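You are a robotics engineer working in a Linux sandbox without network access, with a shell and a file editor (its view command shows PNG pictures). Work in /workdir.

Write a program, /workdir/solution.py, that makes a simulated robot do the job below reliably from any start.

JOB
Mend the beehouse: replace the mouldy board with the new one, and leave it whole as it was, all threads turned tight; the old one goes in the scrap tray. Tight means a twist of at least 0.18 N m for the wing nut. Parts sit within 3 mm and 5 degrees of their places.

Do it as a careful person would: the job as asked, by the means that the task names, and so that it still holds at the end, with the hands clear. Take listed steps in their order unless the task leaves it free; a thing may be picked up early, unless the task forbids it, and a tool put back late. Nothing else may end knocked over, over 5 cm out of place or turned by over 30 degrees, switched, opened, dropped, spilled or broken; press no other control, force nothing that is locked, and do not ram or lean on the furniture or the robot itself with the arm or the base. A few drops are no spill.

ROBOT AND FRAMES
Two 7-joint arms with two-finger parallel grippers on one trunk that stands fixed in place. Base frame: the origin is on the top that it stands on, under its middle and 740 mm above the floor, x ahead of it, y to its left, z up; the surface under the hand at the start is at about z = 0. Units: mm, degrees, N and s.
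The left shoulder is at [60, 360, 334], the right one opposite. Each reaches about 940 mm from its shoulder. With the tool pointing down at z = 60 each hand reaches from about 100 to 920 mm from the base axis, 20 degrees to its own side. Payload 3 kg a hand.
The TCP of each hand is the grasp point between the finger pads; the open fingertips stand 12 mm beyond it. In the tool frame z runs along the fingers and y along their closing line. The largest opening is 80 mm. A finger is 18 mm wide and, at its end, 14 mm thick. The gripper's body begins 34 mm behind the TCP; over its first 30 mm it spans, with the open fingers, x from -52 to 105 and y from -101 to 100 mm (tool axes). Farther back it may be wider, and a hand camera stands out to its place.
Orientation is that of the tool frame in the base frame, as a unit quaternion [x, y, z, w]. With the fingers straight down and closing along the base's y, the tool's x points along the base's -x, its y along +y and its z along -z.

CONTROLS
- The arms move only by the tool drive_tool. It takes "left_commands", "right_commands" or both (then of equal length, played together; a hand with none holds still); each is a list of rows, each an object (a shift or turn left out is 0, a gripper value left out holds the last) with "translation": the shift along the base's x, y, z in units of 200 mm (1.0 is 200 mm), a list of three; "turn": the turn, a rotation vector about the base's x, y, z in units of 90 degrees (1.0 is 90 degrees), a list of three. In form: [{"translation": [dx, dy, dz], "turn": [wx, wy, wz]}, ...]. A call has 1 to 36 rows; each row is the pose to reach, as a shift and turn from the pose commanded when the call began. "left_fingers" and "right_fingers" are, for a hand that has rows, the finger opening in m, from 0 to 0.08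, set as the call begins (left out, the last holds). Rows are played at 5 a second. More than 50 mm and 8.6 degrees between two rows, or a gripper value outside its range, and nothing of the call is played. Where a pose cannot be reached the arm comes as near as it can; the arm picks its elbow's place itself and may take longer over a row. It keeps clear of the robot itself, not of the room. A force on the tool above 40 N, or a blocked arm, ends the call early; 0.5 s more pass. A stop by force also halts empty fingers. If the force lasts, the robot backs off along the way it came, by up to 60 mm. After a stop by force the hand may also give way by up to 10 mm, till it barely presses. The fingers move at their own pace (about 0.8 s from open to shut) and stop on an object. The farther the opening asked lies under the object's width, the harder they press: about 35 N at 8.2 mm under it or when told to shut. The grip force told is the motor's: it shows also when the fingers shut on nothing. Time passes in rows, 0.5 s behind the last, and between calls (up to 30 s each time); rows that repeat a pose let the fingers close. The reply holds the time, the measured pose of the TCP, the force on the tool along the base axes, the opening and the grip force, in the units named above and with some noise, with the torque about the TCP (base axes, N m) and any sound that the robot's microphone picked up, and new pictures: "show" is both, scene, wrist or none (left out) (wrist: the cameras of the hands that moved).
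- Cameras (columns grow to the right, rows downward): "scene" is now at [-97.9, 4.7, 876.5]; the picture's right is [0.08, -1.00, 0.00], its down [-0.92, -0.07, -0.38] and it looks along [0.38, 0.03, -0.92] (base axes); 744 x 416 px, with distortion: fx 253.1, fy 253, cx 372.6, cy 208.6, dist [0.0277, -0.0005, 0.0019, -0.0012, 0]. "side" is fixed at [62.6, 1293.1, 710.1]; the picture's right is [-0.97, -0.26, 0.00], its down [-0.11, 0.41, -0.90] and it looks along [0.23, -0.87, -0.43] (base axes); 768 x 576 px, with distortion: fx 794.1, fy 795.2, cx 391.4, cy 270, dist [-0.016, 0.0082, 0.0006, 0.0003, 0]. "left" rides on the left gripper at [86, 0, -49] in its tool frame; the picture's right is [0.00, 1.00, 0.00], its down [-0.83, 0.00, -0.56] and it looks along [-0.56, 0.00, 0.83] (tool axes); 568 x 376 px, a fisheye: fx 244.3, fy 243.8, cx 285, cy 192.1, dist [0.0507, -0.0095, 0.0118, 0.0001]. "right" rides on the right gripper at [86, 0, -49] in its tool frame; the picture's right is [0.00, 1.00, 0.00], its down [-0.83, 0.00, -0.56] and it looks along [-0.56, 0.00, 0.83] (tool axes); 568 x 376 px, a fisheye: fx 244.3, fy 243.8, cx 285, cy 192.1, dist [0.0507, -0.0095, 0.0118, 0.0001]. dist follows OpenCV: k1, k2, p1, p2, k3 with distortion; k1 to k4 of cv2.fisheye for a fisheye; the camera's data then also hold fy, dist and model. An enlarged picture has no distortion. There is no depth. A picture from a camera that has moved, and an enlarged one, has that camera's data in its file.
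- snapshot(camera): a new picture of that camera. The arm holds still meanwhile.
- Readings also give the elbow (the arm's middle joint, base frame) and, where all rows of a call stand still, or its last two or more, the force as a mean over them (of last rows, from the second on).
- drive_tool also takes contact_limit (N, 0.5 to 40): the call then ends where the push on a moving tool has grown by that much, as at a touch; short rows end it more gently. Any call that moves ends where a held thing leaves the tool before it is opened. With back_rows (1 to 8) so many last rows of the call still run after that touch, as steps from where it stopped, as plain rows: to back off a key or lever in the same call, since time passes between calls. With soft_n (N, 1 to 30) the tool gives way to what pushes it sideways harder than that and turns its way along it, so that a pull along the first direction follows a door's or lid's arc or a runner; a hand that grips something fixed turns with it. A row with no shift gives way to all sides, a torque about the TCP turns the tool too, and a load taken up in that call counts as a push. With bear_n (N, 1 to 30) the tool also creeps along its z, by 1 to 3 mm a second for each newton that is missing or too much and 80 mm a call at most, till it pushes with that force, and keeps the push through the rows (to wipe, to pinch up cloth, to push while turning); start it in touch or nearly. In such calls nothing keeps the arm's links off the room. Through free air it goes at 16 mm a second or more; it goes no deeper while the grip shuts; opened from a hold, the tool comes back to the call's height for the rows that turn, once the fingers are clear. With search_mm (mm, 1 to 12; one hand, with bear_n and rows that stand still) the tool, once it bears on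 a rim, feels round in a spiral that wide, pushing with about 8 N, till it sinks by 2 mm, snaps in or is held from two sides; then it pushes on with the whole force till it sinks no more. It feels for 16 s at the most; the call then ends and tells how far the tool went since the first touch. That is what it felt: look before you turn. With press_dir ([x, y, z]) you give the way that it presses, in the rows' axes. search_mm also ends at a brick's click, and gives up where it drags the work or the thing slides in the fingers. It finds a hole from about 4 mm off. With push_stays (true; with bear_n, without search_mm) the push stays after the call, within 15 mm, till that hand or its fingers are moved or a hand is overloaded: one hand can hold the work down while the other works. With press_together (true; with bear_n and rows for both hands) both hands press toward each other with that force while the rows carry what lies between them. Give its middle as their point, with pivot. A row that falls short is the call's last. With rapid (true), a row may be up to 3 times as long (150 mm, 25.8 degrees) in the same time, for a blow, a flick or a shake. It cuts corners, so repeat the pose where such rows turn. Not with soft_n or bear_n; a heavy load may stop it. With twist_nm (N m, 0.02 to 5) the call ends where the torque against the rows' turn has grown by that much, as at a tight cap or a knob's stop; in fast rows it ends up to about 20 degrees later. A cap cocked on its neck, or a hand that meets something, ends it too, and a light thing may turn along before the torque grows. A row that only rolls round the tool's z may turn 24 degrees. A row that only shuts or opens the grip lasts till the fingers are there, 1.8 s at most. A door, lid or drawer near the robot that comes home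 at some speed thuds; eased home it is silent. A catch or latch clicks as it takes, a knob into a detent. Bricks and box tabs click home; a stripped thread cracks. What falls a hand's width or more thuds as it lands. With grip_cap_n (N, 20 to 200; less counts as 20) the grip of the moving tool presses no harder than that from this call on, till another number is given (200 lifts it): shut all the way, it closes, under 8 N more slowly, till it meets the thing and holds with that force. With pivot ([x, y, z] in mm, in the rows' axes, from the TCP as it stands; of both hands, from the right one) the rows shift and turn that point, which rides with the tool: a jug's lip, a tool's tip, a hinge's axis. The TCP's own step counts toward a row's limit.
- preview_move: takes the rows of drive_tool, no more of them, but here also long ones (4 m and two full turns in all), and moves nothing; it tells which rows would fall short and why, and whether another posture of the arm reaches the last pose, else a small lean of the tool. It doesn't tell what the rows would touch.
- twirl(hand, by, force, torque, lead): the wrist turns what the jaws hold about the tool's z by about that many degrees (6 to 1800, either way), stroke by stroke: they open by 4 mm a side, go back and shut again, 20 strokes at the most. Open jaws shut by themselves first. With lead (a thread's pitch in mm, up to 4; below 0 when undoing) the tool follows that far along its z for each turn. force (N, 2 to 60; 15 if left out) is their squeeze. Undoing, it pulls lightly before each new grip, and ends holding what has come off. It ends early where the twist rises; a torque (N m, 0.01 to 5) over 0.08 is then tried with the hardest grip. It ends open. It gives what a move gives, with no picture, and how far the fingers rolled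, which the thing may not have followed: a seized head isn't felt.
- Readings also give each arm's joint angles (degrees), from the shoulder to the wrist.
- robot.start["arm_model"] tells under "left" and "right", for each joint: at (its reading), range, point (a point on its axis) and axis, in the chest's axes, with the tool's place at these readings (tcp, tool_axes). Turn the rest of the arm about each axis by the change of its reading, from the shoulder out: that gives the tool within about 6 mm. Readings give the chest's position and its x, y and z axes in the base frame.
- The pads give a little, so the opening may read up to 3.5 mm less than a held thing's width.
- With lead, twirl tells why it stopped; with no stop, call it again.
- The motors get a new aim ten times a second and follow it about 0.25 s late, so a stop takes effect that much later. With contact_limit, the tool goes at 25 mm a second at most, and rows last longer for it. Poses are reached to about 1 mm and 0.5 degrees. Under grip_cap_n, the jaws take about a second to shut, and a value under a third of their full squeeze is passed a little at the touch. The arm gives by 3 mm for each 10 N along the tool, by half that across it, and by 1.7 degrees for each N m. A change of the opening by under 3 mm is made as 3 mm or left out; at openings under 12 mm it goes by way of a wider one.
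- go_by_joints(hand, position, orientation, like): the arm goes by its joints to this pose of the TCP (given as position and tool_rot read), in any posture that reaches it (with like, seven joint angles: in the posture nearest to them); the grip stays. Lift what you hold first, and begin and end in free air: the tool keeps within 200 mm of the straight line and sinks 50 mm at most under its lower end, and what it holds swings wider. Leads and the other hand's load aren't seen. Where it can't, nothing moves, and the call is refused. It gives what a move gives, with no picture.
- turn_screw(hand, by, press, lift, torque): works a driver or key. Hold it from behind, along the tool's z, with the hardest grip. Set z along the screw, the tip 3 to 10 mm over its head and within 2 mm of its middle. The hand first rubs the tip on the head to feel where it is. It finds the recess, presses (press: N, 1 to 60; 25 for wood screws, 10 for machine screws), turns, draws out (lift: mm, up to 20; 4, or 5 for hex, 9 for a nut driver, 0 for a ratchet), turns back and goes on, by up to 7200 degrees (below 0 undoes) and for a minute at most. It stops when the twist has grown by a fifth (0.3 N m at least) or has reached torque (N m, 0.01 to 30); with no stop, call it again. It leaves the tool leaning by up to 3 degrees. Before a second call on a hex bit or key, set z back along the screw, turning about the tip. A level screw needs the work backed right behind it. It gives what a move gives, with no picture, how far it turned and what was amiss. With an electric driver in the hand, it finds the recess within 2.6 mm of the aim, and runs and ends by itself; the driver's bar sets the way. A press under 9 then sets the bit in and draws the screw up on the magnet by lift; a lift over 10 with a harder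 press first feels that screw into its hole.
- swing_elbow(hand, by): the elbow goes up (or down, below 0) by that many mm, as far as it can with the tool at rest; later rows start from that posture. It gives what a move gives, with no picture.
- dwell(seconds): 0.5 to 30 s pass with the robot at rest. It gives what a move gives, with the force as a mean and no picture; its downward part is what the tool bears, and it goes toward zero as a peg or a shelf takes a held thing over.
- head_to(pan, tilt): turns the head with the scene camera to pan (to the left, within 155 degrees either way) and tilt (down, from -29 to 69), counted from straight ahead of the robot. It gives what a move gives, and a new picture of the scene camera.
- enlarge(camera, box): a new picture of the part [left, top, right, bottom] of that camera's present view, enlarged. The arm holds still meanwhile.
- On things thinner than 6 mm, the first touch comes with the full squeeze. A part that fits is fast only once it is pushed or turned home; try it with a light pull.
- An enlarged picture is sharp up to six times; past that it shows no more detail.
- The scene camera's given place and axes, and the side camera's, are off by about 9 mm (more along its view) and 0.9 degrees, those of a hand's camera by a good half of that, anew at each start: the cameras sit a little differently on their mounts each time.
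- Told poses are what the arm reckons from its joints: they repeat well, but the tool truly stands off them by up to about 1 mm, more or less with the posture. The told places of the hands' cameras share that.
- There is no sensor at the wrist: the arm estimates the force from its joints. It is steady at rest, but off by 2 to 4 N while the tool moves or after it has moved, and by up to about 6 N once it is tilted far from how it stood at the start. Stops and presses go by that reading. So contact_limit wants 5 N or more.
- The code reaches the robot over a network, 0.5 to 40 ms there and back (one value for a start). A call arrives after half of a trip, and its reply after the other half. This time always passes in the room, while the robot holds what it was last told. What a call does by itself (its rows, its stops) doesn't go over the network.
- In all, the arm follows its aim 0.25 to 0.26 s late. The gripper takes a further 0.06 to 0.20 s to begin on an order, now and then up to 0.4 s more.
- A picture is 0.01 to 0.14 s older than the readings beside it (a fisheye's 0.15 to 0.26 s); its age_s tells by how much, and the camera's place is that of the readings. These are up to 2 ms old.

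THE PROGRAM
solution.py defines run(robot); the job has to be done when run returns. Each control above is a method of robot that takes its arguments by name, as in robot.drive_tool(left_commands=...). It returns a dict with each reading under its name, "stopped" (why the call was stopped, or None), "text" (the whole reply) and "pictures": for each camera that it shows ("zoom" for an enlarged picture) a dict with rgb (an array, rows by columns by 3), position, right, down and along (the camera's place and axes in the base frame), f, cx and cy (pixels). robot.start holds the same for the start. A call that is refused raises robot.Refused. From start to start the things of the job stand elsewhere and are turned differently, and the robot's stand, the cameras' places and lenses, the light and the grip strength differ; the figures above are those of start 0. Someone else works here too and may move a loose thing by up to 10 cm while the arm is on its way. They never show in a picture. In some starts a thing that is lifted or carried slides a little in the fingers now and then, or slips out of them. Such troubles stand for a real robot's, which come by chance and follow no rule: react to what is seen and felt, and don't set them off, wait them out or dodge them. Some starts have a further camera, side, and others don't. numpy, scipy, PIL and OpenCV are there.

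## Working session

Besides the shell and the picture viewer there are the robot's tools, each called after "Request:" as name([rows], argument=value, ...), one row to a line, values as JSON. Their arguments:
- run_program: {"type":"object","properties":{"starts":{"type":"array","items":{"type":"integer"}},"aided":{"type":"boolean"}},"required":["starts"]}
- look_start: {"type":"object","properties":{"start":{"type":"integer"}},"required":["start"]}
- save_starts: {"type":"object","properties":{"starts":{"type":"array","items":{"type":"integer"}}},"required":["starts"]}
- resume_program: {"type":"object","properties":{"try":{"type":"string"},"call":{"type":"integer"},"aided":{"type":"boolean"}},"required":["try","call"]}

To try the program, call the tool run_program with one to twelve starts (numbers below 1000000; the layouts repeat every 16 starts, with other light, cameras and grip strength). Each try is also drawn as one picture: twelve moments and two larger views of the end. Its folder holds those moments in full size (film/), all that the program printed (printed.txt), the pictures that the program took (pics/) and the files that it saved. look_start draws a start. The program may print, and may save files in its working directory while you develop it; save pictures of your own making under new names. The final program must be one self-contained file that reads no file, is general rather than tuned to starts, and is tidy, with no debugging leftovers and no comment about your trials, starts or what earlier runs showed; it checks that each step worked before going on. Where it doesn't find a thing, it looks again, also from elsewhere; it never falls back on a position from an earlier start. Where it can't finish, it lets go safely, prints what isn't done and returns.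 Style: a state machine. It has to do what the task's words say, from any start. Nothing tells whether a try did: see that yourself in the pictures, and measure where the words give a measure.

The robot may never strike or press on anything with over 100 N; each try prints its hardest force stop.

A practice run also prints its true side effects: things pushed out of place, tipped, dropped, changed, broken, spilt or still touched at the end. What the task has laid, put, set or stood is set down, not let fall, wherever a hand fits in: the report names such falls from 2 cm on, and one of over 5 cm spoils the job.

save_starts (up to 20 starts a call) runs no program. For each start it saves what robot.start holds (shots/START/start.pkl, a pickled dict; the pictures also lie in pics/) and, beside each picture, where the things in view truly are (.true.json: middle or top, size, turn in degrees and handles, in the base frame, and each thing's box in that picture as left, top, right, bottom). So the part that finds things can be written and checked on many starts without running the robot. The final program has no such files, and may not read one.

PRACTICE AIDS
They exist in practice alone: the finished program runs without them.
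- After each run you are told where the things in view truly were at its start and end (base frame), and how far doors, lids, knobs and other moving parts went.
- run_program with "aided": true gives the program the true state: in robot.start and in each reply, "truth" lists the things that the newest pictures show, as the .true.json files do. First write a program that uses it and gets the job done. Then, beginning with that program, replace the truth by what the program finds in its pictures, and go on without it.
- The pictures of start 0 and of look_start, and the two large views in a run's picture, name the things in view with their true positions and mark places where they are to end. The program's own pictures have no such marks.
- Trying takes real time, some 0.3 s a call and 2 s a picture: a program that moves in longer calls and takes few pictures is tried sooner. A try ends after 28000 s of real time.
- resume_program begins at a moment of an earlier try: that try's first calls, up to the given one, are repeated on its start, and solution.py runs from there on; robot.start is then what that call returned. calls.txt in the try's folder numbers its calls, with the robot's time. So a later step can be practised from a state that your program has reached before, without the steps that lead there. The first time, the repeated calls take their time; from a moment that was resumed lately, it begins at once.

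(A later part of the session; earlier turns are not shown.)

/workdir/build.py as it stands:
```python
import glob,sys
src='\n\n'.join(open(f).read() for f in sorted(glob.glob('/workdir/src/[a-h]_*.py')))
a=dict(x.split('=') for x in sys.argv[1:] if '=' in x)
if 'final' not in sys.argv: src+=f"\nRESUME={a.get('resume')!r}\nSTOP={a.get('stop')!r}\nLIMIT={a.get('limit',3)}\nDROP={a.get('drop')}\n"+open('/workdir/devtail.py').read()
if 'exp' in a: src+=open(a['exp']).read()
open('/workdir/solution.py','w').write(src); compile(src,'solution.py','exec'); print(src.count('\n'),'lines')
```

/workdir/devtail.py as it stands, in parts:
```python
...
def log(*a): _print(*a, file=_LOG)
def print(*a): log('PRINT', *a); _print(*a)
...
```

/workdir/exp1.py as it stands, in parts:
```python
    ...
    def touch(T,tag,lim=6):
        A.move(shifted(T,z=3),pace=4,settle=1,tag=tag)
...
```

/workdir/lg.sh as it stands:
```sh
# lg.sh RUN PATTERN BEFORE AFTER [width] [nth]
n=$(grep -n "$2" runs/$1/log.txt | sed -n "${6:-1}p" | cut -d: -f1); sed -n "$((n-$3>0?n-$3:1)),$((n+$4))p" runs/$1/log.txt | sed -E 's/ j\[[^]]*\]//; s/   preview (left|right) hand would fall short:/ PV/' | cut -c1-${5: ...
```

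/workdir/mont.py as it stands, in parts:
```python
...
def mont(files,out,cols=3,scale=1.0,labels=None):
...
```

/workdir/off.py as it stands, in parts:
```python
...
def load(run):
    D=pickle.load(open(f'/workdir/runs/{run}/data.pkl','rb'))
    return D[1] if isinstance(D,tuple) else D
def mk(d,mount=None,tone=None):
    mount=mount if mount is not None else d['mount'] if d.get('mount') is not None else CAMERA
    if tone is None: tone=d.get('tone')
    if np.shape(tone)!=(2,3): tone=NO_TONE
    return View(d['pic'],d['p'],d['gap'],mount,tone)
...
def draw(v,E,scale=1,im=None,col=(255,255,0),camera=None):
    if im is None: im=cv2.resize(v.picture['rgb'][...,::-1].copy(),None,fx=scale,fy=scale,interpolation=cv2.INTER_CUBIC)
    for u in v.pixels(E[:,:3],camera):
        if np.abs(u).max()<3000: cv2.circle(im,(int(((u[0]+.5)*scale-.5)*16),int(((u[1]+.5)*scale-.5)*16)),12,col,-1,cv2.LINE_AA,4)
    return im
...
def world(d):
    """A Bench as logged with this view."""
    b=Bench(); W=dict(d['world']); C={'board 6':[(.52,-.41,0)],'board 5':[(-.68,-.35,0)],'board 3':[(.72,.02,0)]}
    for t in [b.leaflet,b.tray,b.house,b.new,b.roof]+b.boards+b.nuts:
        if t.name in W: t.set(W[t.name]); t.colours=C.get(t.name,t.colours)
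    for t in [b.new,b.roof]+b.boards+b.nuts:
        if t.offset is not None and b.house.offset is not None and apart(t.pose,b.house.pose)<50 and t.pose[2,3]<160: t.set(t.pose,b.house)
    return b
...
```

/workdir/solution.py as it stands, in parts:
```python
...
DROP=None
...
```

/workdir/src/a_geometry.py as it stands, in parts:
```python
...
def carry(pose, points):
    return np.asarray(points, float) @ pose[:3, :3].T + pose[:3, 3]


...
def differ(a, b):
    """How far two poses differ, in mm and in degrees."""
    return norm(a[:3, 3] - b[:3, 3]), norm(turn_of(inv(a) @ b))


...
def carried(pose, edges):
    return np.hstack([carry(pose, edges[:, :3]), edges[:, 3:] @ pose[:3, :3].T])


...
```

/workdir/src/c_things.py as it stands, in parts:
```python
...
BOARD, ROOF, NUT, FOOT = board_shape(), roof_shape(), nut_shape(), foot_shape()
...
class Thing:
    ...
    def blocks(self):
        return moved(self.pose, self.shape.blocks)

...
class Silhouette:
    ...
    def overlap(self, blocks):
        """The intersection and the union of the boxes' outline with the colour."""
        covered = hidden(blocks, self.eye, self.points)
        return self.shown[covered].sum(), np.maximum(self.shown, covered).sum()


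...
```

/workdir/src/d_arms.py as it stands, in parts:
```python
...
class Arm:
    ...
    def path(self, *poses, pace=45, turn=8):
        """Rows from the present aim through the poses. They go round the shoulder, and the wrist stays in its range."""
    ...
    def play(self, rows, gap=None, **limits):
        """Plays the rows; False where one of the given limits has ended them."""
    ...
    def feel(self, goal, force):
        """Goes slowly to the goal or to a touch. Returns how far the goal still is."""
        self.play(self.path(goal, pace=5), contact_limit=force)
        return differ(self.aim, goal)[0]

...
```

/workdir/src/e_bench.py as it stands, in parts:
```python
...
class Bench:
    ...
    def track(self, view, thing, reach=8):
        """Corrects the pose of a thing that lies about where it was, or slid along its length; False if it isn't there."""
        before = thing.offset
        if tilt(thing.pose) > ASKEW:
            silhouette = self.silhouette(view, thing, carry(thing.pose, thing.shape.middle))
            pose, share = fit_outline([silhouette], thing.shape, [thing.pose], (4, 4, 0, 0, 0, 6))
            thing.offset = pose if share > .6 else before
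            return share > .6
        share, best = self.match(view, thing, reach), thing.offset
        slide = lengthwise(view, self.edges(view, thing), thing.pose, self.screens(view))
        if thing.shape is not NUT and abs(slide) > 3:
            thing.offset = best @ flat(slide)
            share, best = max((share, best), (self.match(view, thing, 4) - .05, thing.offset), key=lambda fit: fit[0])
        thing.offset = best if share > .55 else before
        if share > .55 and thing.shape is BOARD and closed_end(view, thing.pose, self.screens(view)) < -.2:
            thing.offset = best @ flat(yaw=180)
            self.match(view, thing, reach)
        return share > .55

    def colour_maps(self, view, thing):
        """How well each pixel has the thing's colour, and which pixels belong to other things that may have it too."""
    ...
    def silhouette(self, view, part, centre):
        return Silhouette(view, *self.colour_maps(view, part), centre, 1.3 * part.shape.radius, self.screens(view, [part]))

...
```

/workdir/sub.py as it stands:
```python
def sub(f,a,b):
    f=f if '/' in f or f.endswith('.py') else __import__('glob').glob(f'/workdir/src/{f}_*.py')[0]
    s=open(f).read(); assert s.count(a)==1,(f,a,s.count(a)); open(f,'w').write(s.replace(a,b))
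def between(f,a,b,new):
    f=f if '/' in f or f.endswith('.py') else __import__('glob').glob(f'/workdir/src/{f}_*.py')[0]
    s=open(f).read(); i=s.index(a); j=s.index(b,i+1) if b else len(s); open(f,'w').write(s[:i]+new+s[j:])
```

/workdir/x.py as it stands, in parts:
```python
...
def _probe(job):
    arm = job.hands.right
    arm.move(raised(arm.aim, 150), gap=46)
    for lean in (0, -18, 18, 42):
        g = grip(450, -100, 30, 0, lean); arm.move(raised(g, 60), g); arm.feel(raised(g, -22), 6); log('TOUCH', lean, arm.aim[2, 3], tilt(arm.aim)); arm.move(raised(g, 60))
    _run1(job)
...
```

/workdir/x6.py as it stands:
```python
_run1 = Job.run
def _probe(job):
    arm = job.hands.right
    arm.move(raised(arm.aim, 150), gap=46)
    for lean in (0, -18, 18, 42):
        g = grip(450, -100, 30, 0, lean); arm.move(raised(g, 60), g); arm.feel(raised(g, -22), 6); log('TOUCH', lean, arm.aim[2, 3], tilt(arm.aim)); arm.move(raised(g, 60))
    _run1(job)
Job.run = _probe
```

```bash
cd /workdir && head -8 runs/026_start35/log.txt | cut -c1-260; grep -h -B3 -A1 "passed its limit" runs/02[1-5]*/log.txt | grep "^#" | sed -E 's/ j\[[^]]*\]//' | cut -c1-120 | head -50
```

```text
#458 730.8 r n7 [286.2 -50.6 209.2] 119 F[1 0 0] T-0.15 g45.7 j[53 -17 0 157 0 40 -66]  
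#459 735.1 r n19 [450.1 -99.8 29.8] -0 F[1 -0 0] T-0.24 g45.7 j[41 24 -6 141 9 15 27]  
#460 736.7 r n5 [449.6 -99.5 12.6] -0 F[1 -0 0] T-0.24 g45.7 j[40 27 -4 140 10 13 27] row 5 (right passed its limit at 40 N (the reading 
Traceback (most recent call last):
  File "solution.py", line 1927, in run
    job.run()
    ~~~~~~~^^
  File "solution.py", line 1968, in _probe
#464 771.6 l n2 [326.2 235.5 35.3] -71 F[-0 1 0] T0.00 g46.4  
#465 773.2 l n5 [325.2 235.9 12.8] -71 F[-0 2 3] T-0.01 g46.4  
#466 774.0 l n2 [326.4 235.9 13.1] -71 F[1 2 -1] T-0.04 g33.8 row 1 (left passed its limit at 40 N (the readings 
#606 972.7 r n11 [465.9 -21.9 14.6] 60 F[1 -2 3] T-0.32 g25.6 row 11 (right passed its limit at 40 N (the readin 
#964 1611.1 r n11 [464.5 -22.4 14.8] 60 F[0 -0 1] T-0.20 g25.6 row 11 (right passed its limit at 40 N (the readin 
#1060 1759.0 r n11 [434.3 -213.7 14.3] 135 F[1 1 1] T-0.32 g25.6 row 11 (right passed its limit at 40 N (the readin 
```

```bash
cd /workdir && cat > e.py <<'EOF'
from sub import *
between('d', '''        """Goes slowly to the goal or to a touch.''', "        return differ(self.aim, goal)[0]", '''        """Goes slowly to the goal or to a touch, and creeps at the last. Returns how far the goal still is."""
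        rows = self.path(goal, pace=1.5)
        self.play(rows[-7::-3][::-1] + rows[-6:], contact_limit=force)
''')
EOF
python e.py; python -c "
for n in (1,3,6,7,8,11,20): r=list(range(n)); print(r[-7::-3][::-1]+r[-6:])"
sed -i 's/raised(g, -22)/raised(g, -22 + abs(lean) \/ 10)/' x6.py
(echo "SEED=1; COUNT=4; CAP=440"; cat x5.py x6.py) > x.py; python build.py resume=/workdir/runs/024_start35/job_457.pkl limit=5 exp=x.py
```

```text
[0]
[0, 1, 2]
[0, 1, 2, 3, 4, 5]
[0, 1, 2, 3, 4, 5, 6]
[1, 2, 3, 4, 5, 6, 7]
[1, 4, 5, 6, 7, 8, 9, 10]
[1, 4, 7, 10, 13, 14, 15, 16, 17, 18, 19]
1971 lines
```

Request:
resume_program(try="024_start35", call=457, aided=true)

```text
start 35: the program ran to its end; ended at 1140 s after 239 calls; force stops 0; side effects: none; picture: runs/027_start35/film.png
truly, at the start (base frame, mm): blue nest board middle [285.0, 120.0, 30.0], turned -90.0 degrees; white nest board middle [285.0, 120.0, 46.0], turned -90.0 degrees; red nest board middle [285.0, 120.0, 62.0], turned -90.0 degrees; new board middle [279.0, 360.0, 8.0], turned 136.0 degrees; green nest board middle [285.0, 120.0, 94.0], turned -90.0 degrees; orange nest board middle [285.0, 120.0, 110.0], turned -90.0 degrees; nest roof middle [285.0, 120.0, 133.0], turned -90.0 degrees; wing nut middle [240.0, 120.0, 158.0], turned -90.0 degrees; wing nut middle [330.0, 120.0, 158.0], turned -90.0 degrees; mouldy board middle [285.0, 120.0, 78.0], turned -90.0 degrees; scrap tray top [278.0, -190.0, 4.0], turned -58.0 degrees; leaflet middle [604.0, 224.0, 133.0], turned -91.0 degrees; slate foot middle [285.0, 120.0, 81.0], turned -90.0 degrees
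truly, at the end (base frame, mm): blue nest board middle [285.0, 118.0, 30.0], turned -92.0 degrees; white nest board middle [285.0, 118.0, 46.0], turned -92.0 degrees; red nest board middle [285.0, 118.0, 62.0], turned -92.0 degrees; new board middle [284.0, 117.0, 78.0], turned -92.0 degrees; green nest board middle [284.0, 117.0, 94.0], turned -92.0 degrees; orange nest board middle [285.0, 118.0, 110.0], turned -92.0 degrees; nest roof middle [284.0, 118.0, 132.0], turned -92.0 degrees; wing nut middle [240.0, 120.0, 157.0], turned -160.0 degrees; wing nut middle [215.0, 31.0, 10.0], turned 176.0 degrees; mouldy board middle [279.0, -189.0, 12.0], turned -57.0 degrees; scrap tray top [278.0, -190.0, 4.0], turned -58.0 degrees
PICKED 0 mishaps 0
Mishap: dropped on purpose
Mishap: the far wing nut is not where it was
Mishap: the far wing nut is not where it was
Mishap: the far wing nut is not where it was
Mishap: the far wing nut is not where it was
Mishap: the far wing nut is not where it was
Mishap: the far wing nut is not where it was
Not done: the far wing nut is not known to be tight
```

```bash
cd /workdir; cat > nl.sh <<'EOF'
grep "TOUCH\|slope\|PIN\|Mishap\|hold\|DROP\|PICKED\|lower\|Error" runs/$1/log.txt | cut -c1-110 | sed -E 's/(far|near) wing nut//; s/ +/ /g' | paste -sd' ' | sed 's/ PIN/\nPIN/g; s/ DROP/\nDROP/g' | cut -c1-300
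EOF
chmod +x nl.sh; ./nl.sh $(ls runs | tail -1)
```

```text
TOUCH 0 12.3 179.88540853646592 TOUCH -18 14.7 161.808966372075 TOUCH 18 14.8 161.9383965266981 TOUCH 42 15.2 138.16226259969685 
PIN True [304.1 -52.7 11.5 -121.8] tilt118 err[-0.2 0.0 -0.2 -1.8] tilt120  slope 1  hold [-13.3 0.8 1.2] err[-0.2 -1.5 -0.3 -1.7] tilt119  hold [-13.3 0.8 1.2] err[-0.9 1.1 0.4 75.9] tilt91  lower -0.0 
PIN True [264.6 -56.0 7.4 170.6] tilt88 err[-0.1 -0.5 0.8 -83.4] tilt90  slope -19  hold [-12.7 0.5 12.9] err[0.3 -0.1 0.4 -82.7] tilt90  hold [-12.7 0.5 12.9] err[0.1 -0.2 -0.3 -2.8] tilt20  lower 0.3 
PIN True [378.5 -51.0 0.0 60.5] tilt0 err[-0.5 1.0 0.0 -0.5] tilt0  slope 0  hold [-0. -0. 14.] err[-0.8 -0.8 0.2 -0.0] tilt0 PICKED 0
DROP [343.0 22.1 214.3 -3.8] PRINT Mishap: dropped on purpose 
PIN True [213.7 29.2 20.6 174.8] tilt177 err[-1.6 -1.5 0.6 -1.2] tilt180  slope -2 PRINT Mishap: the is not where it was 
PIN True [214.3 29.9 20.6 175.4] tilt178 err[-1.0 -1.1 0.6 -0.6] tilt180  slope -2 PRINT Mishap: the is not where it was 
PIN True [214.2 30.0 20.6 173.8] tilt178 err[-1.1 -1.0 0.6 -2.2] tilt180  slope -2 PRINT Mishap: the is not where it was 
PIN True [213.4 29.7 20.1 175.9] tilt178 err[-1.5 -1.6 0.1 -0.1] tilt180  slope 0 PRINT Mishap: the is not where it was 
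PIN True [213.7 29.4 20.4 175.0] tilt179 err[-1.5 -1.6 0.4 -1.0] tilt180  slope -1 PRINT Mishap: the is not where it was 
PIN True [213.3 29.6 20.6 175.2] tilt178 err[-1.3 -1.6 0.6 -0.8] tilt180  slope 2 PRINT Mishap: the is not where it was
```

```bash
cd /workdir && ./lg.sh 027_start35 "not where it was" 9 1 150; cat t47.py; cat mont.py | head -20
```

```text
   slope -2
> relay far wing nut
> seize right far wing nut 
#586 946.9 r n28 [213.2 29.5 61.0] 85 F[-0 1 2] T-0.22 g46.1  
   look 39 #587
   outline 1 [216.1 35.9 20.6 -166.9] tilt177 0.47
   track far wing nut False  [213.7 29.2 20.6 174.8] err[-1.6 -1.5 0.6 -1.2] tilt180
   seek [213.0 43.0 0.0 65.0] 0.86
   track far wing nut False 0.40 [213.0 43.0 0.0 -115.0] err[-2.0 12.0 -0.0 69.0] tilt180
PRINT Mishap: the far wing nut is not where it was
== recover at call 587
from off import *
D=load('024_start35')
ks=[k for k,d in enumerate(D) if 476<=d['call']<=502]
ims=[]
for k in ks:
    d=D[k]; v=mk(d); b=world(d)
    if d['call']==489:
        tool=at_height(v.tool,22.1); print(P(tool), tool[2,:3])
        for n,(m,h) in enumerate(moved(tool,hand_blocks(35.6))):
            print(n,round(m[2,3]-np.abs(m[2,:3])@h,1),[(t.name,round(distance([(m,h)],t.skin()).min(),1)) for t in (b.tray,b.house,b.roof)])
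    t=[t for t in d['truth'] if t['name']=='wing nut' and t['centre'][2]<100]
    print(k,d['call'],[(q['centre'],q['yaw'],q.get('tilt')) for q in t])
    im=draw(v,carried(b.nuts[1].pose,NUT.fixed_edges),2); ims.append(im[100:700,200:950])
mont(ims,'v/a.png',3,.85)
import cv2,sys,numpy as np
def mont(files,out,cols=3,scale=1.0,labels=None):
    ims=[cv2.imread(f) if isinstance(f,str) else f for f in files]
    ims=[cv2.resize(i,None,fx=scale,fy=scale,interpolation=cv2.INTER_AREA if scale<1 else cv2.INTER_CUBIC) for i in ims]
    h=max(i.shape[0] for i in ims);w=max(i.shape[1] for i in ims)
    rows=(len(ims)+cols-1)//cols
    M=np.zeros((rows*h,cols*w,3),np.uint8)
    for k,i in enumerate(ims):
        i=i.copy()
        lab=labels[k] if labels else (files[k][-30:] if isinstance(files[k],str) else str(k))
        cv2.putText(i,lab,(3,12),cv2.FONT_HERSHEY_SIMPLEX,0.4,(0,255,255),1)
        M[k//cols*h:k//cols*h+i.shape[0],k%cols*w:k%cols*w+i.shape[1]]=i
    cv2.imwrite(out,M)
if __name__=='__main__':
    mont(sys.argv[4:],sys.argv[1],int(sys.argv[2]),float(sys.argv[3]))
```

```bash
cd /workdir && cat > t48.py <<'EOF'
from off import *
D=load('027_start35')
ims=[]
for k in (34,36,38,39):
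    d=D[k]; v=mk(d); b=world(D[39]); nut=b.nuts[1]
    im=draw(v,carried(nut.pose,NUT.fixed_edges),1.5); ims.append(im)
    print(k,[(q['centre'],q['yaw'],q.get('tilt')) for q in d['truth'] if q['name']=='wing nut' and q['centre'][2]<100], im.shape)
m,kn=b.colour_maps(v,nut)
ims.append(cv2.resize(np.dstack([m*255,m*255,np.maximum(m,kn*.5)*255]).astype(np.uint8),None,fx=1.5,fy=1.5))
s=b.silhouette(v,nut,carry(nut.pose,NUT.middle)); print(len(s.shown), s.shown.sum(), s.overlap(nut.blocks()))
mont(ims,'v/a.png',3,.6)
EOF
python t48.py
```

```text
34 [([215.0, 31.0, 10.0], 176.0, 180)] (852, 852, 3)
36 [([215.0, 31.0, 10.0], 176.0, 180)] (852, 852, 3)
38 [([215.0, 31.0, 10.0], 176.0, 180)] (852, 852, 3)
39 [([215.0, 31.0, 10.0], 176.0, 180)] (564, 852, 3)
1681 106.33007392764523 (np.float64(81.50364809446246), np.float64(242.82642583318278))
```

View /workdir/v/a.png

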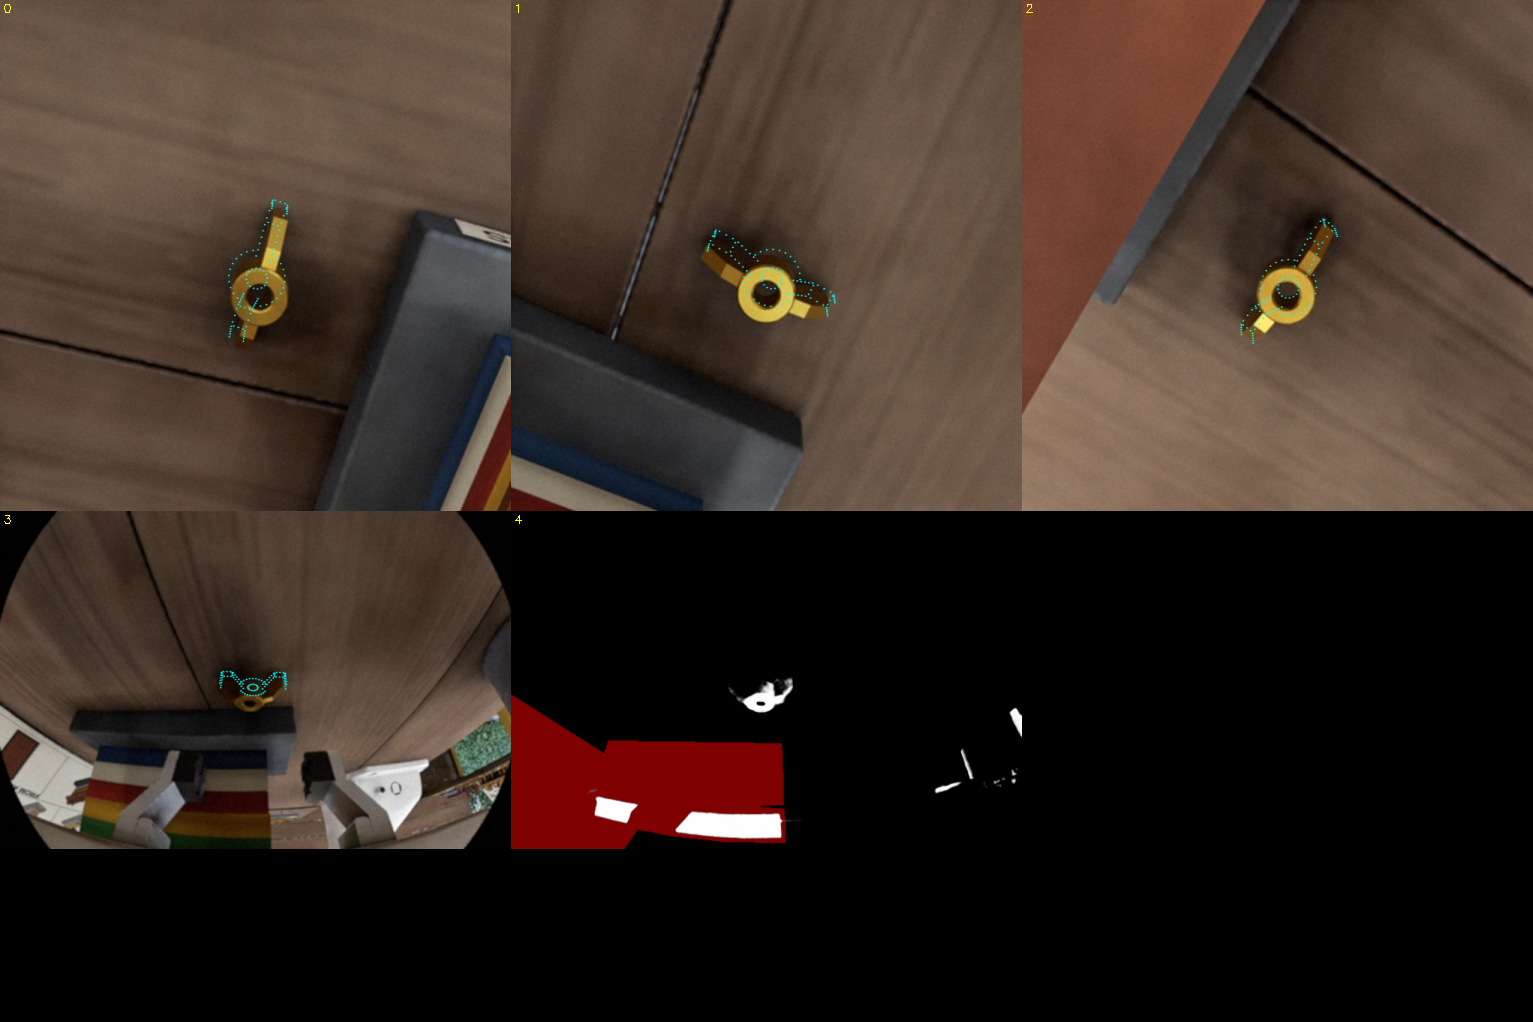

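```bash
cd /workdir && cat > e.py <<'EOF'
from sub import *
sub('e', '''            thing.offset = pose if share > .6 else before
            return share > .6
''', '''            thing.offset = pose if share > .75 else before
            common, either = silhouette.overlap(thing.blocks())
            return common > .22 * either
''')
EOF
python e.py; ls runs/027_start35/*.pkl; (echo "SEED=2; COUNT=4; CAP=700"; cat x5.py) > x.py; python build.py resume=/workdir/runs/027_start35/job_587.pkl limit=5 exp=x.py; grep -c . runs/027_start35/calls.txt; tail -2 runs/027_start35/calls.txt | cut -c1-150; grep "^#" runs/027_start35/log.txt | tail -1 | cut -c1-60
```

```text
runs/027_start35/data.pkl
runs/027_start35/job_470.pkl
runs/027_start35/job_568.pkl
runs/027_start35/job_587.pkl
runs/027_start35/job_610.pkl
runs/027_start35/job_633.pkl
runs/027_start35/job_653.pkl
runs/027_start35/job_673.pkl
1964 lines
696
695 1135.4 s preview_move
696 1140.4 s drive_tool
#696 1140.4 r n22 [300.5 -600.6 519.8] -0 F[-0 2 1] T-0.27 g
```

Request:
resume_program(try="027_start35", call=587, aided=true)

```text
start 35: the program ran to its end; ended at 1414 s after 349 calls; force stops 0; side effects: none; picture: runs/028_start35/film.png
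truly, at the start (base frame, mm): blue nest board middle [285.0, 120.0, 30.0], turned -90.0 degrees; white nest board middle [285.0, 120.0, 46.0], turned -90.0 degrees; red nest board middle [285.0, 120.0, 62.0], turned -90.0 degrees; new board middle [279.0, 360.0, 8.0], turned 136.0 degrees; green nest board middle [285.0, 120.0, 94.0], turned -90.0 degrees; orange nest board middle [285.0, 120.0, 110.0], turned -90.0 degrees; nest roof middle [285.0, 120.0, 133.0], turned -90.0 degrees; wing nut middle [240.0, 120.0, 158.0], turned -90.0 degrees; wing nut middle [330.0, 120.0, 158.0], turned -90.0 degrees; mouldy board middle [285.0, 120.0, 78.0], turned -90.0 degrees; scrap tray top [278.0, -190.0, 4.0], turned -58.0 degrees; leaflet middle [604.0, 224.0, 133.0], turned -91.0 degrees; slate foot middle [285.0, 120.0, 81.0], turned -90.0 degrees
truly, at the end (base frame, mm): blue nest board middle [285.0, 118.0, 30.0], turned -92.0 degrees; white nest board middle [285.0, 118.0, 46.0], turned -92.0 degrees; red nest board middle [285.0, 118.0, 62.0], turned -92.0 degrees; new board middle [284.0, 117.0, 78.0], turned -92.0 degrees; green nest board middle [284.0, 117.0, 94.0], turned -92.0 degrees; orange nest board middle [285.0, 118.0, 110.0], turned -92.0 degrees; nest roof middle [284.0, 118.0, 132.0], turned -92.0 degrees; wing nut middle [240.0, 120.0, 157.0], turned -160.0 degrees; wing nut middle [255.0, -50.0, 10.0], turned 0.0 degrees; mouldy board middle [279.0, -189.0, 12.0], turned -57.0 degrees; scrap tray top [278.0, -190.0, 4.0], turned -58.0 degrees; scrap tray middle [278.0, -190.0, 14.0], turned -58.0 degrees; slate foot middle [285.0, 118.0, 81.0], turned -92.0 degrees; leaflet middle [604.0, 224.0, 133.0], turned -91.0 degrees
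PICKED 0 mishaps 0
Mishap: dropped on purpose
PICKED 1 mishaps 0
Mishap: dropped on purpose
PICKED 2 mishaps 0
Mishap: dropped on purpose
PICKED 3 mishaps 0
Mishap: dropped on purpose
PICKED 4 mishaps 0
```

```bash
cd /workdir; ./nl.sh $(ls runs | tail -1)
```

```text
PIN True [316.3 -68.7 0.0 4.3] tilt0 err[-0.7 0.3 0.0 0.3] tilt0  slope 0  hold [-3.2 0. 15.2] err[0.4 0.0 0.2 0.8] tilt0  hold [-3.2 0. 15.2] err[0.6 -0.7 0.1 0.7] tilt0  lower 0.5  hold [-0. 0. 14.] err[0.2 0.2 -0.4 0.2] tilt0 PICKED 0
DROP [269.3 38.3 190.1 -132.0] PRINT Mishap: dropped on purpose 
PIN True [213.4 -22.1 0.0 48.1] tilt0 err[0.4 -0.1 0.0 0.1] tilt0  slope 0  hold [ 0. 0. 14.] err[0.6 0.3 0.0 0.5] tilt0 PICKED 1
DROP [329.1 91.3 205.9 41.0] PRINT Mishap: dropped on purpose 
PIN True [255.3 -24.7 7.3 39.8] tilt87 err[-1.0 -0.5 0.9 77.8] tilt90  slope 17  hold [-12.2 -0.6 12.8] err[1.1 0.8 0.3 77.4] tilt90  hold [-12.2 -0.6 12.8] err[0.8 -0.4 -0.7 0.5] tilt20  lower -1.0 
PIN True [437.1 -198.3 0.0 136.1] tilt0 err[-0.9 -0.3 -0.0 0.1] tilt0  slope 0  hold [ 0. 0. 14.] err[-0.5 0.4 -0.2 0.1] tilt0 PICKED 2
DROP [271.2 39.5 206.7 113.9] PRINT Mishap: dropped on purpose 
PIN True [314.5 -62.3 21.9 -61.5] tilt173 err[-0.5 0.3 2.0 4.5] tilt180  slope 6  hold [ 1.1 -0.5 -8.3] err[-0.1 0.4 1.4 4.0] tilt180  hold [ 1.1 -0.5 -8.3] err[1.2 0.0 0.3 3.5] tilt128  lower 0.4 
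PIN True [129.6 -65.6 20.1 179.1] tilt178 err[0.6 -0.2 0.1 1.1] tilt180  slope 0  hold [-1.7 -0. -4. ] err[0.6 -0.2 -0.4 1.2] tilt180  hold [-1.7 -0. -4. ] err[-0.2 0.8 0.9 3.2] tilt110  lower -0.1 
PIN True [209.9 -49.7 0.0 0.8] tilt0 err[-1.1 0.3 0.0 -0.2] tilt0  slope 0  hold [ 0. -0. 14.] err[-0.5 0.2 -0.3 0.2] tilt0 PICKED 3
DROP [264.2 64.6 203.1 -79.7] PRINT Mishap: dropped on purpose 
PIN True [285.3 -93.2 0.0 110.9] tilt0 err[-0.7 -0.2 0.0 0.9] tilt0  slope 0  hold [-3.2 0. 15.2] err[-0.0 0.5 -0.1 0.8] tilt0  hold [-3.2 0. 15.2] err[0.1 0.0 -0.0 1.3] tilt1  lower 0.4  hold [ 0. 0. 14.] err[-0.1 0.2 -0.1 0.6] tilt0 PICKED 4  hold [ 0. 0. 14.] err[-0.1 0.4 -0.4 0.6] tilt0  lower 0
```

```bash
cd /workdir && ./lg.sh 028_start35 "tilt128" 3 12 150 | grep -v "look\|outline"; ./lg.sh 028_start35 "tilt110" 3 12 150 | grep -v "look\|outline"; grep -A5 "tilt20" runs/028_start35/log.txt | cut -c1-120
```

```text
> bring right 
#766 1199.0 r n27 [151.5 -65.0 66.3] -0 F[-0 0 1] T-0.01 g14.4  
   hold far wing nut [ 1.1 -0.5 -8.3] err[1.2 0.0 0.3 3.5] tilt128
> set_down right  
#768 1202.8 r n16 [151.1 -64.6 21.3] -0 F[1 0 0] T0.08 g14.4 row 14 (right changed by as much as was asked; the 
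   lower 0.4
#769 1204.9 r n6 [151.4 -65.4 65.8] -0 F[0 -0 -0] T-0.19 g45.4  
> locate far wing nut
#772 1210.1 r n17 [172.2 -17.8 330.2] 72 F[-0 -0 1] T-0.23 g79.6  
   patches [129.1 -65.1]
#775 1213.7 r n13 [129.3 -65.3 150.1] 22 F[0 0 1] T-0.30 g79.6  
 PV row 1, 2, 3, 4, 5, 6 (row 1: the arm would meet the robot's body; short by 40.0 mm and 0.0 degrees; another posture of the arm reaches the last po
#841 1277.0 r n11 [234.6 -49.6 68.2] 180 F[2 1 0] T-0.39 g14.0  
   hold far wing nut [-1.7 -0.  -4. ] err[-0.2 0.8 0.9 3.2] tilt110
> set_down right  
#843 1280.6 r n16 [234.9 -50.6 22.5] -180 F[3 -0 0] T-0.21 g14.0 row 15 (right changed by as much as was asked; the 
   lower -0.1
#844 1282.7 r n6 [234.8 -51.2 67.2] -180 F[1 -0 1] T-0.22 g46.1  
> locate far wing nut
 PV row 2, 3, 4, 5, 6, 7, 8, 9, 10, 11, 12, 13, 14, 15, 16, 17, 18, 19, 20, 21, 22 (row 2: the arm would meet the robot's body; short by 19.0 mm and 0
 PV row 2, 3, 4, 5, 6, 7, 8, 9, 10, 11, 12, 13, 14, 15, 16, 17, 18, 19, 20 (row 2: the arm would meet the robot's body; short by 19.0 mm and 0.0 degre
 PV row 2, 3, 4, 5, 6, 7, 8, 9, 10, 11, 12, 13, 14, 15, 16, 17, 18, 19, 20, 21, 22 (row 2: the arm would meet the robot's body; short by 18.0 mm and 0
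 PV row 2, 3, 4, 5, 6, 7, 8, 9, 10, 11, 12, 13, 14, 15, 16, 17, 18, 19, 20, 21, 22, 23, 24 (row 2: the arm would meet the robot's body; short by 18.0 
 PV row 2, 3, 4, 5, 6, 7, 8, 9, 10, 11, 12, 13, 14, 15, 16, 17, 18, 19, 20, 21, 22, 23, 24, 25, 26, 27, 28 (row 2: the arm would meet the robot's body
 PV row 2, 3, 4, 5, 6, 7, 8, 9, 10, 11, 12, 13, 14, 15, 16, 17, 18, 19, 20, 21, 22, 23, 24, 25, 26, 27, 28, 29, 30 (row 2: the arm would meet the robo
   hold far wing nut [-12.2  -0.6  12.8] err[0.8 -0.4 -0.7 0.5] tilt20
> set_down right  
#707 1115.6 r n16 [440.5 -196.9 18.4] 28 F[1 1 -0] T0.10 g33.8 j[73 61 -51 109 34 90 -31] row 15 (right changed by as mu
   lower -1.0
#708 1117.5 r n6 [440.0 -197.3 63.2] 28 F[1 -0 0] T-0.18 g46.1 j[75 56 -54 111 30 92 -30]  
   look 32 #709
```

```bash
cd /workdir
awk 'length>120{print FILENAME":"FNR": "length}' src/*.py | wc -l; awk 'length>120{print FILENAME":"FNR": "$0}' src/*.py; python -m pyflakes --version 2>/dev/null
```

```text
28
src/b_vision.py:66:         return image[np.clip(uv[..., 1] + .5, 0, height - 1).astype(int), np.clip(uv[..., 0] + .5, 0, width - 1).astype(int)]
src/b_vision.py:78:             slope = np.stack([norm(dx * np.float32(np.cos(a)) + dy * np.float32(np.sin(a)), axis=2) for a in angles], -1)
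src/c_things.py:18:         self.skin = np.vstack([carry(m, grid(*[np.linspace(-h, h, int(h / (5 + min(max(half), 200) / 25)) + 2) for h in size]))
src/c_things.py:51:         blocks += [block((12, 18), 2, (10.5, 20), side), block((-2.6, 7.6), 2, (8, 20), side @ frame(turn=(0, 37.7, 0)))]
src/c_things.py:63:     walls = [block((s * 100, s * 104), 59, (0, 28)) for s in (1, -1)] + [block(104, (s * 55, s * 59), (0, 28)) for s in (1, -1)]
src/c_things.py:131:         along, across = (tints[..., :2] @ np.float32(axis / size) for axis in (np.array(hue), np.array([-hue[1], hue[0]])))
src/c_things.py:147:             uv = [view.pixels(carry(flat(yaw=yaw), points) + places[:, None]) for points in (shape.inside, shape.outside)]
src/c_things.py:186:                       block((66, 106), 24, (-70, -34)), block((55, 90), 14, (-95, -66)), block((26, 60), 14, (-110, -82)),
src/c_things.py:237:     """From the best few starting poses, the pose in which the shape best fills the silhouettes; and the share it does."""
src/c_things.py:250:         refine = partial(minimize, misfit, simplex[0], method='Nelder-Mead', options={'initial_simplex': simplex, 'maxfev': 130})
src/d_arms.py:68:         blocks = moved(pose, hand_blocks(gap)) + [block((-60, 134), 60, (-55, 60), flat(*self.wrist(pose), self.bearing(pose)))]
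src/e_bench.py:56:         """Shifts a thing to where the view shows its edges. Returns how well they and its colour agree, 0 to about 1."""
src/e_bench.py:69:         """Corrects the pose of a thing that lies about where it was, or slid along its length; False if it isn't there."""
src/e_bench.py:101:         return Silhouette(view, *self.colour_maps(view, part), centre, 1.3 * part.shape.radius, self.screens(view, [part]))
src/e_bench.py:119:         layers = np.array([place + (eye - place) * (z - place[2]) / (eye[2] - place[2]) + disc for z in range(4, 190, 3)])
src/e_bench.py:131:             pose = max(pose, pose @ frame((0, 0, 16), (180, 0, 0)), key=lambda way: way[2, 2] + grooves_shown(views, way))
src/e_bench.py:142:         return next((drop for drop in np.arange(-3, bottom - 1, .5) if distance(blocks, feet - (0, 0, drop)).min() < .3), bottom)
src/e_bench.py:147:         if thing is not self.tray and self.tray.offset is not None and tilt(pose) < ASKEW and pose[2, 3] < 2 * TRAY_FLOOR:
src/e_bench.py:226:         """Poses on the bare bench with this margin round the part and the fingers; those that waste least room first."""
src/e_bench.py:228:         claims = [carry(pose, thing.shape.claim) for thing, pose in [*poses.items(), *self.reserved.items()] if thing is not part]
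src/f_hands.py:61:     """How badly a grip serves to set a part down on its base. A nut is best held square to its wings and to its axis."""
src/f_hands.py:134:         return self.bench.clearances(arm, descent, gap, but, laden=False).min() > (1.5 if goal[2, 3] > 40 else 4 + .75 * spare)
src/f_hands.py:151:         """Tool poses for holding a part, the handiest first: one for the stack with the camera facing away from the robot."""
src/f_hands.py:343:                 if not any(self.suits(arm, anew, OPENINGS[part.shape], spare=4) for anew in self.grips(arm, part, pose, True)[:2]):
src/f_hands.py:449:             home = min((part.home @ flat(yaw=yaw) for yaw in turns), key=lambda home: abs(heading(over(house.pose @ home))))
src/f_hands.py:518:             if norm(shift) < 55 or end[0, 3] < 150 or min(bench.room(part.shape, step @ part.pose, [part]) for step in way) < least:
src/g_nuts.py:7:     """Turns a wing nut on its rod in strokes of the right wrist. The pads hold its hub, and the wings lie between them."""
src/g_nuts.py:56:         """Presses the nut lightly on the rod and turns it. If the thread has not taken, turns it back and returns False."""
```

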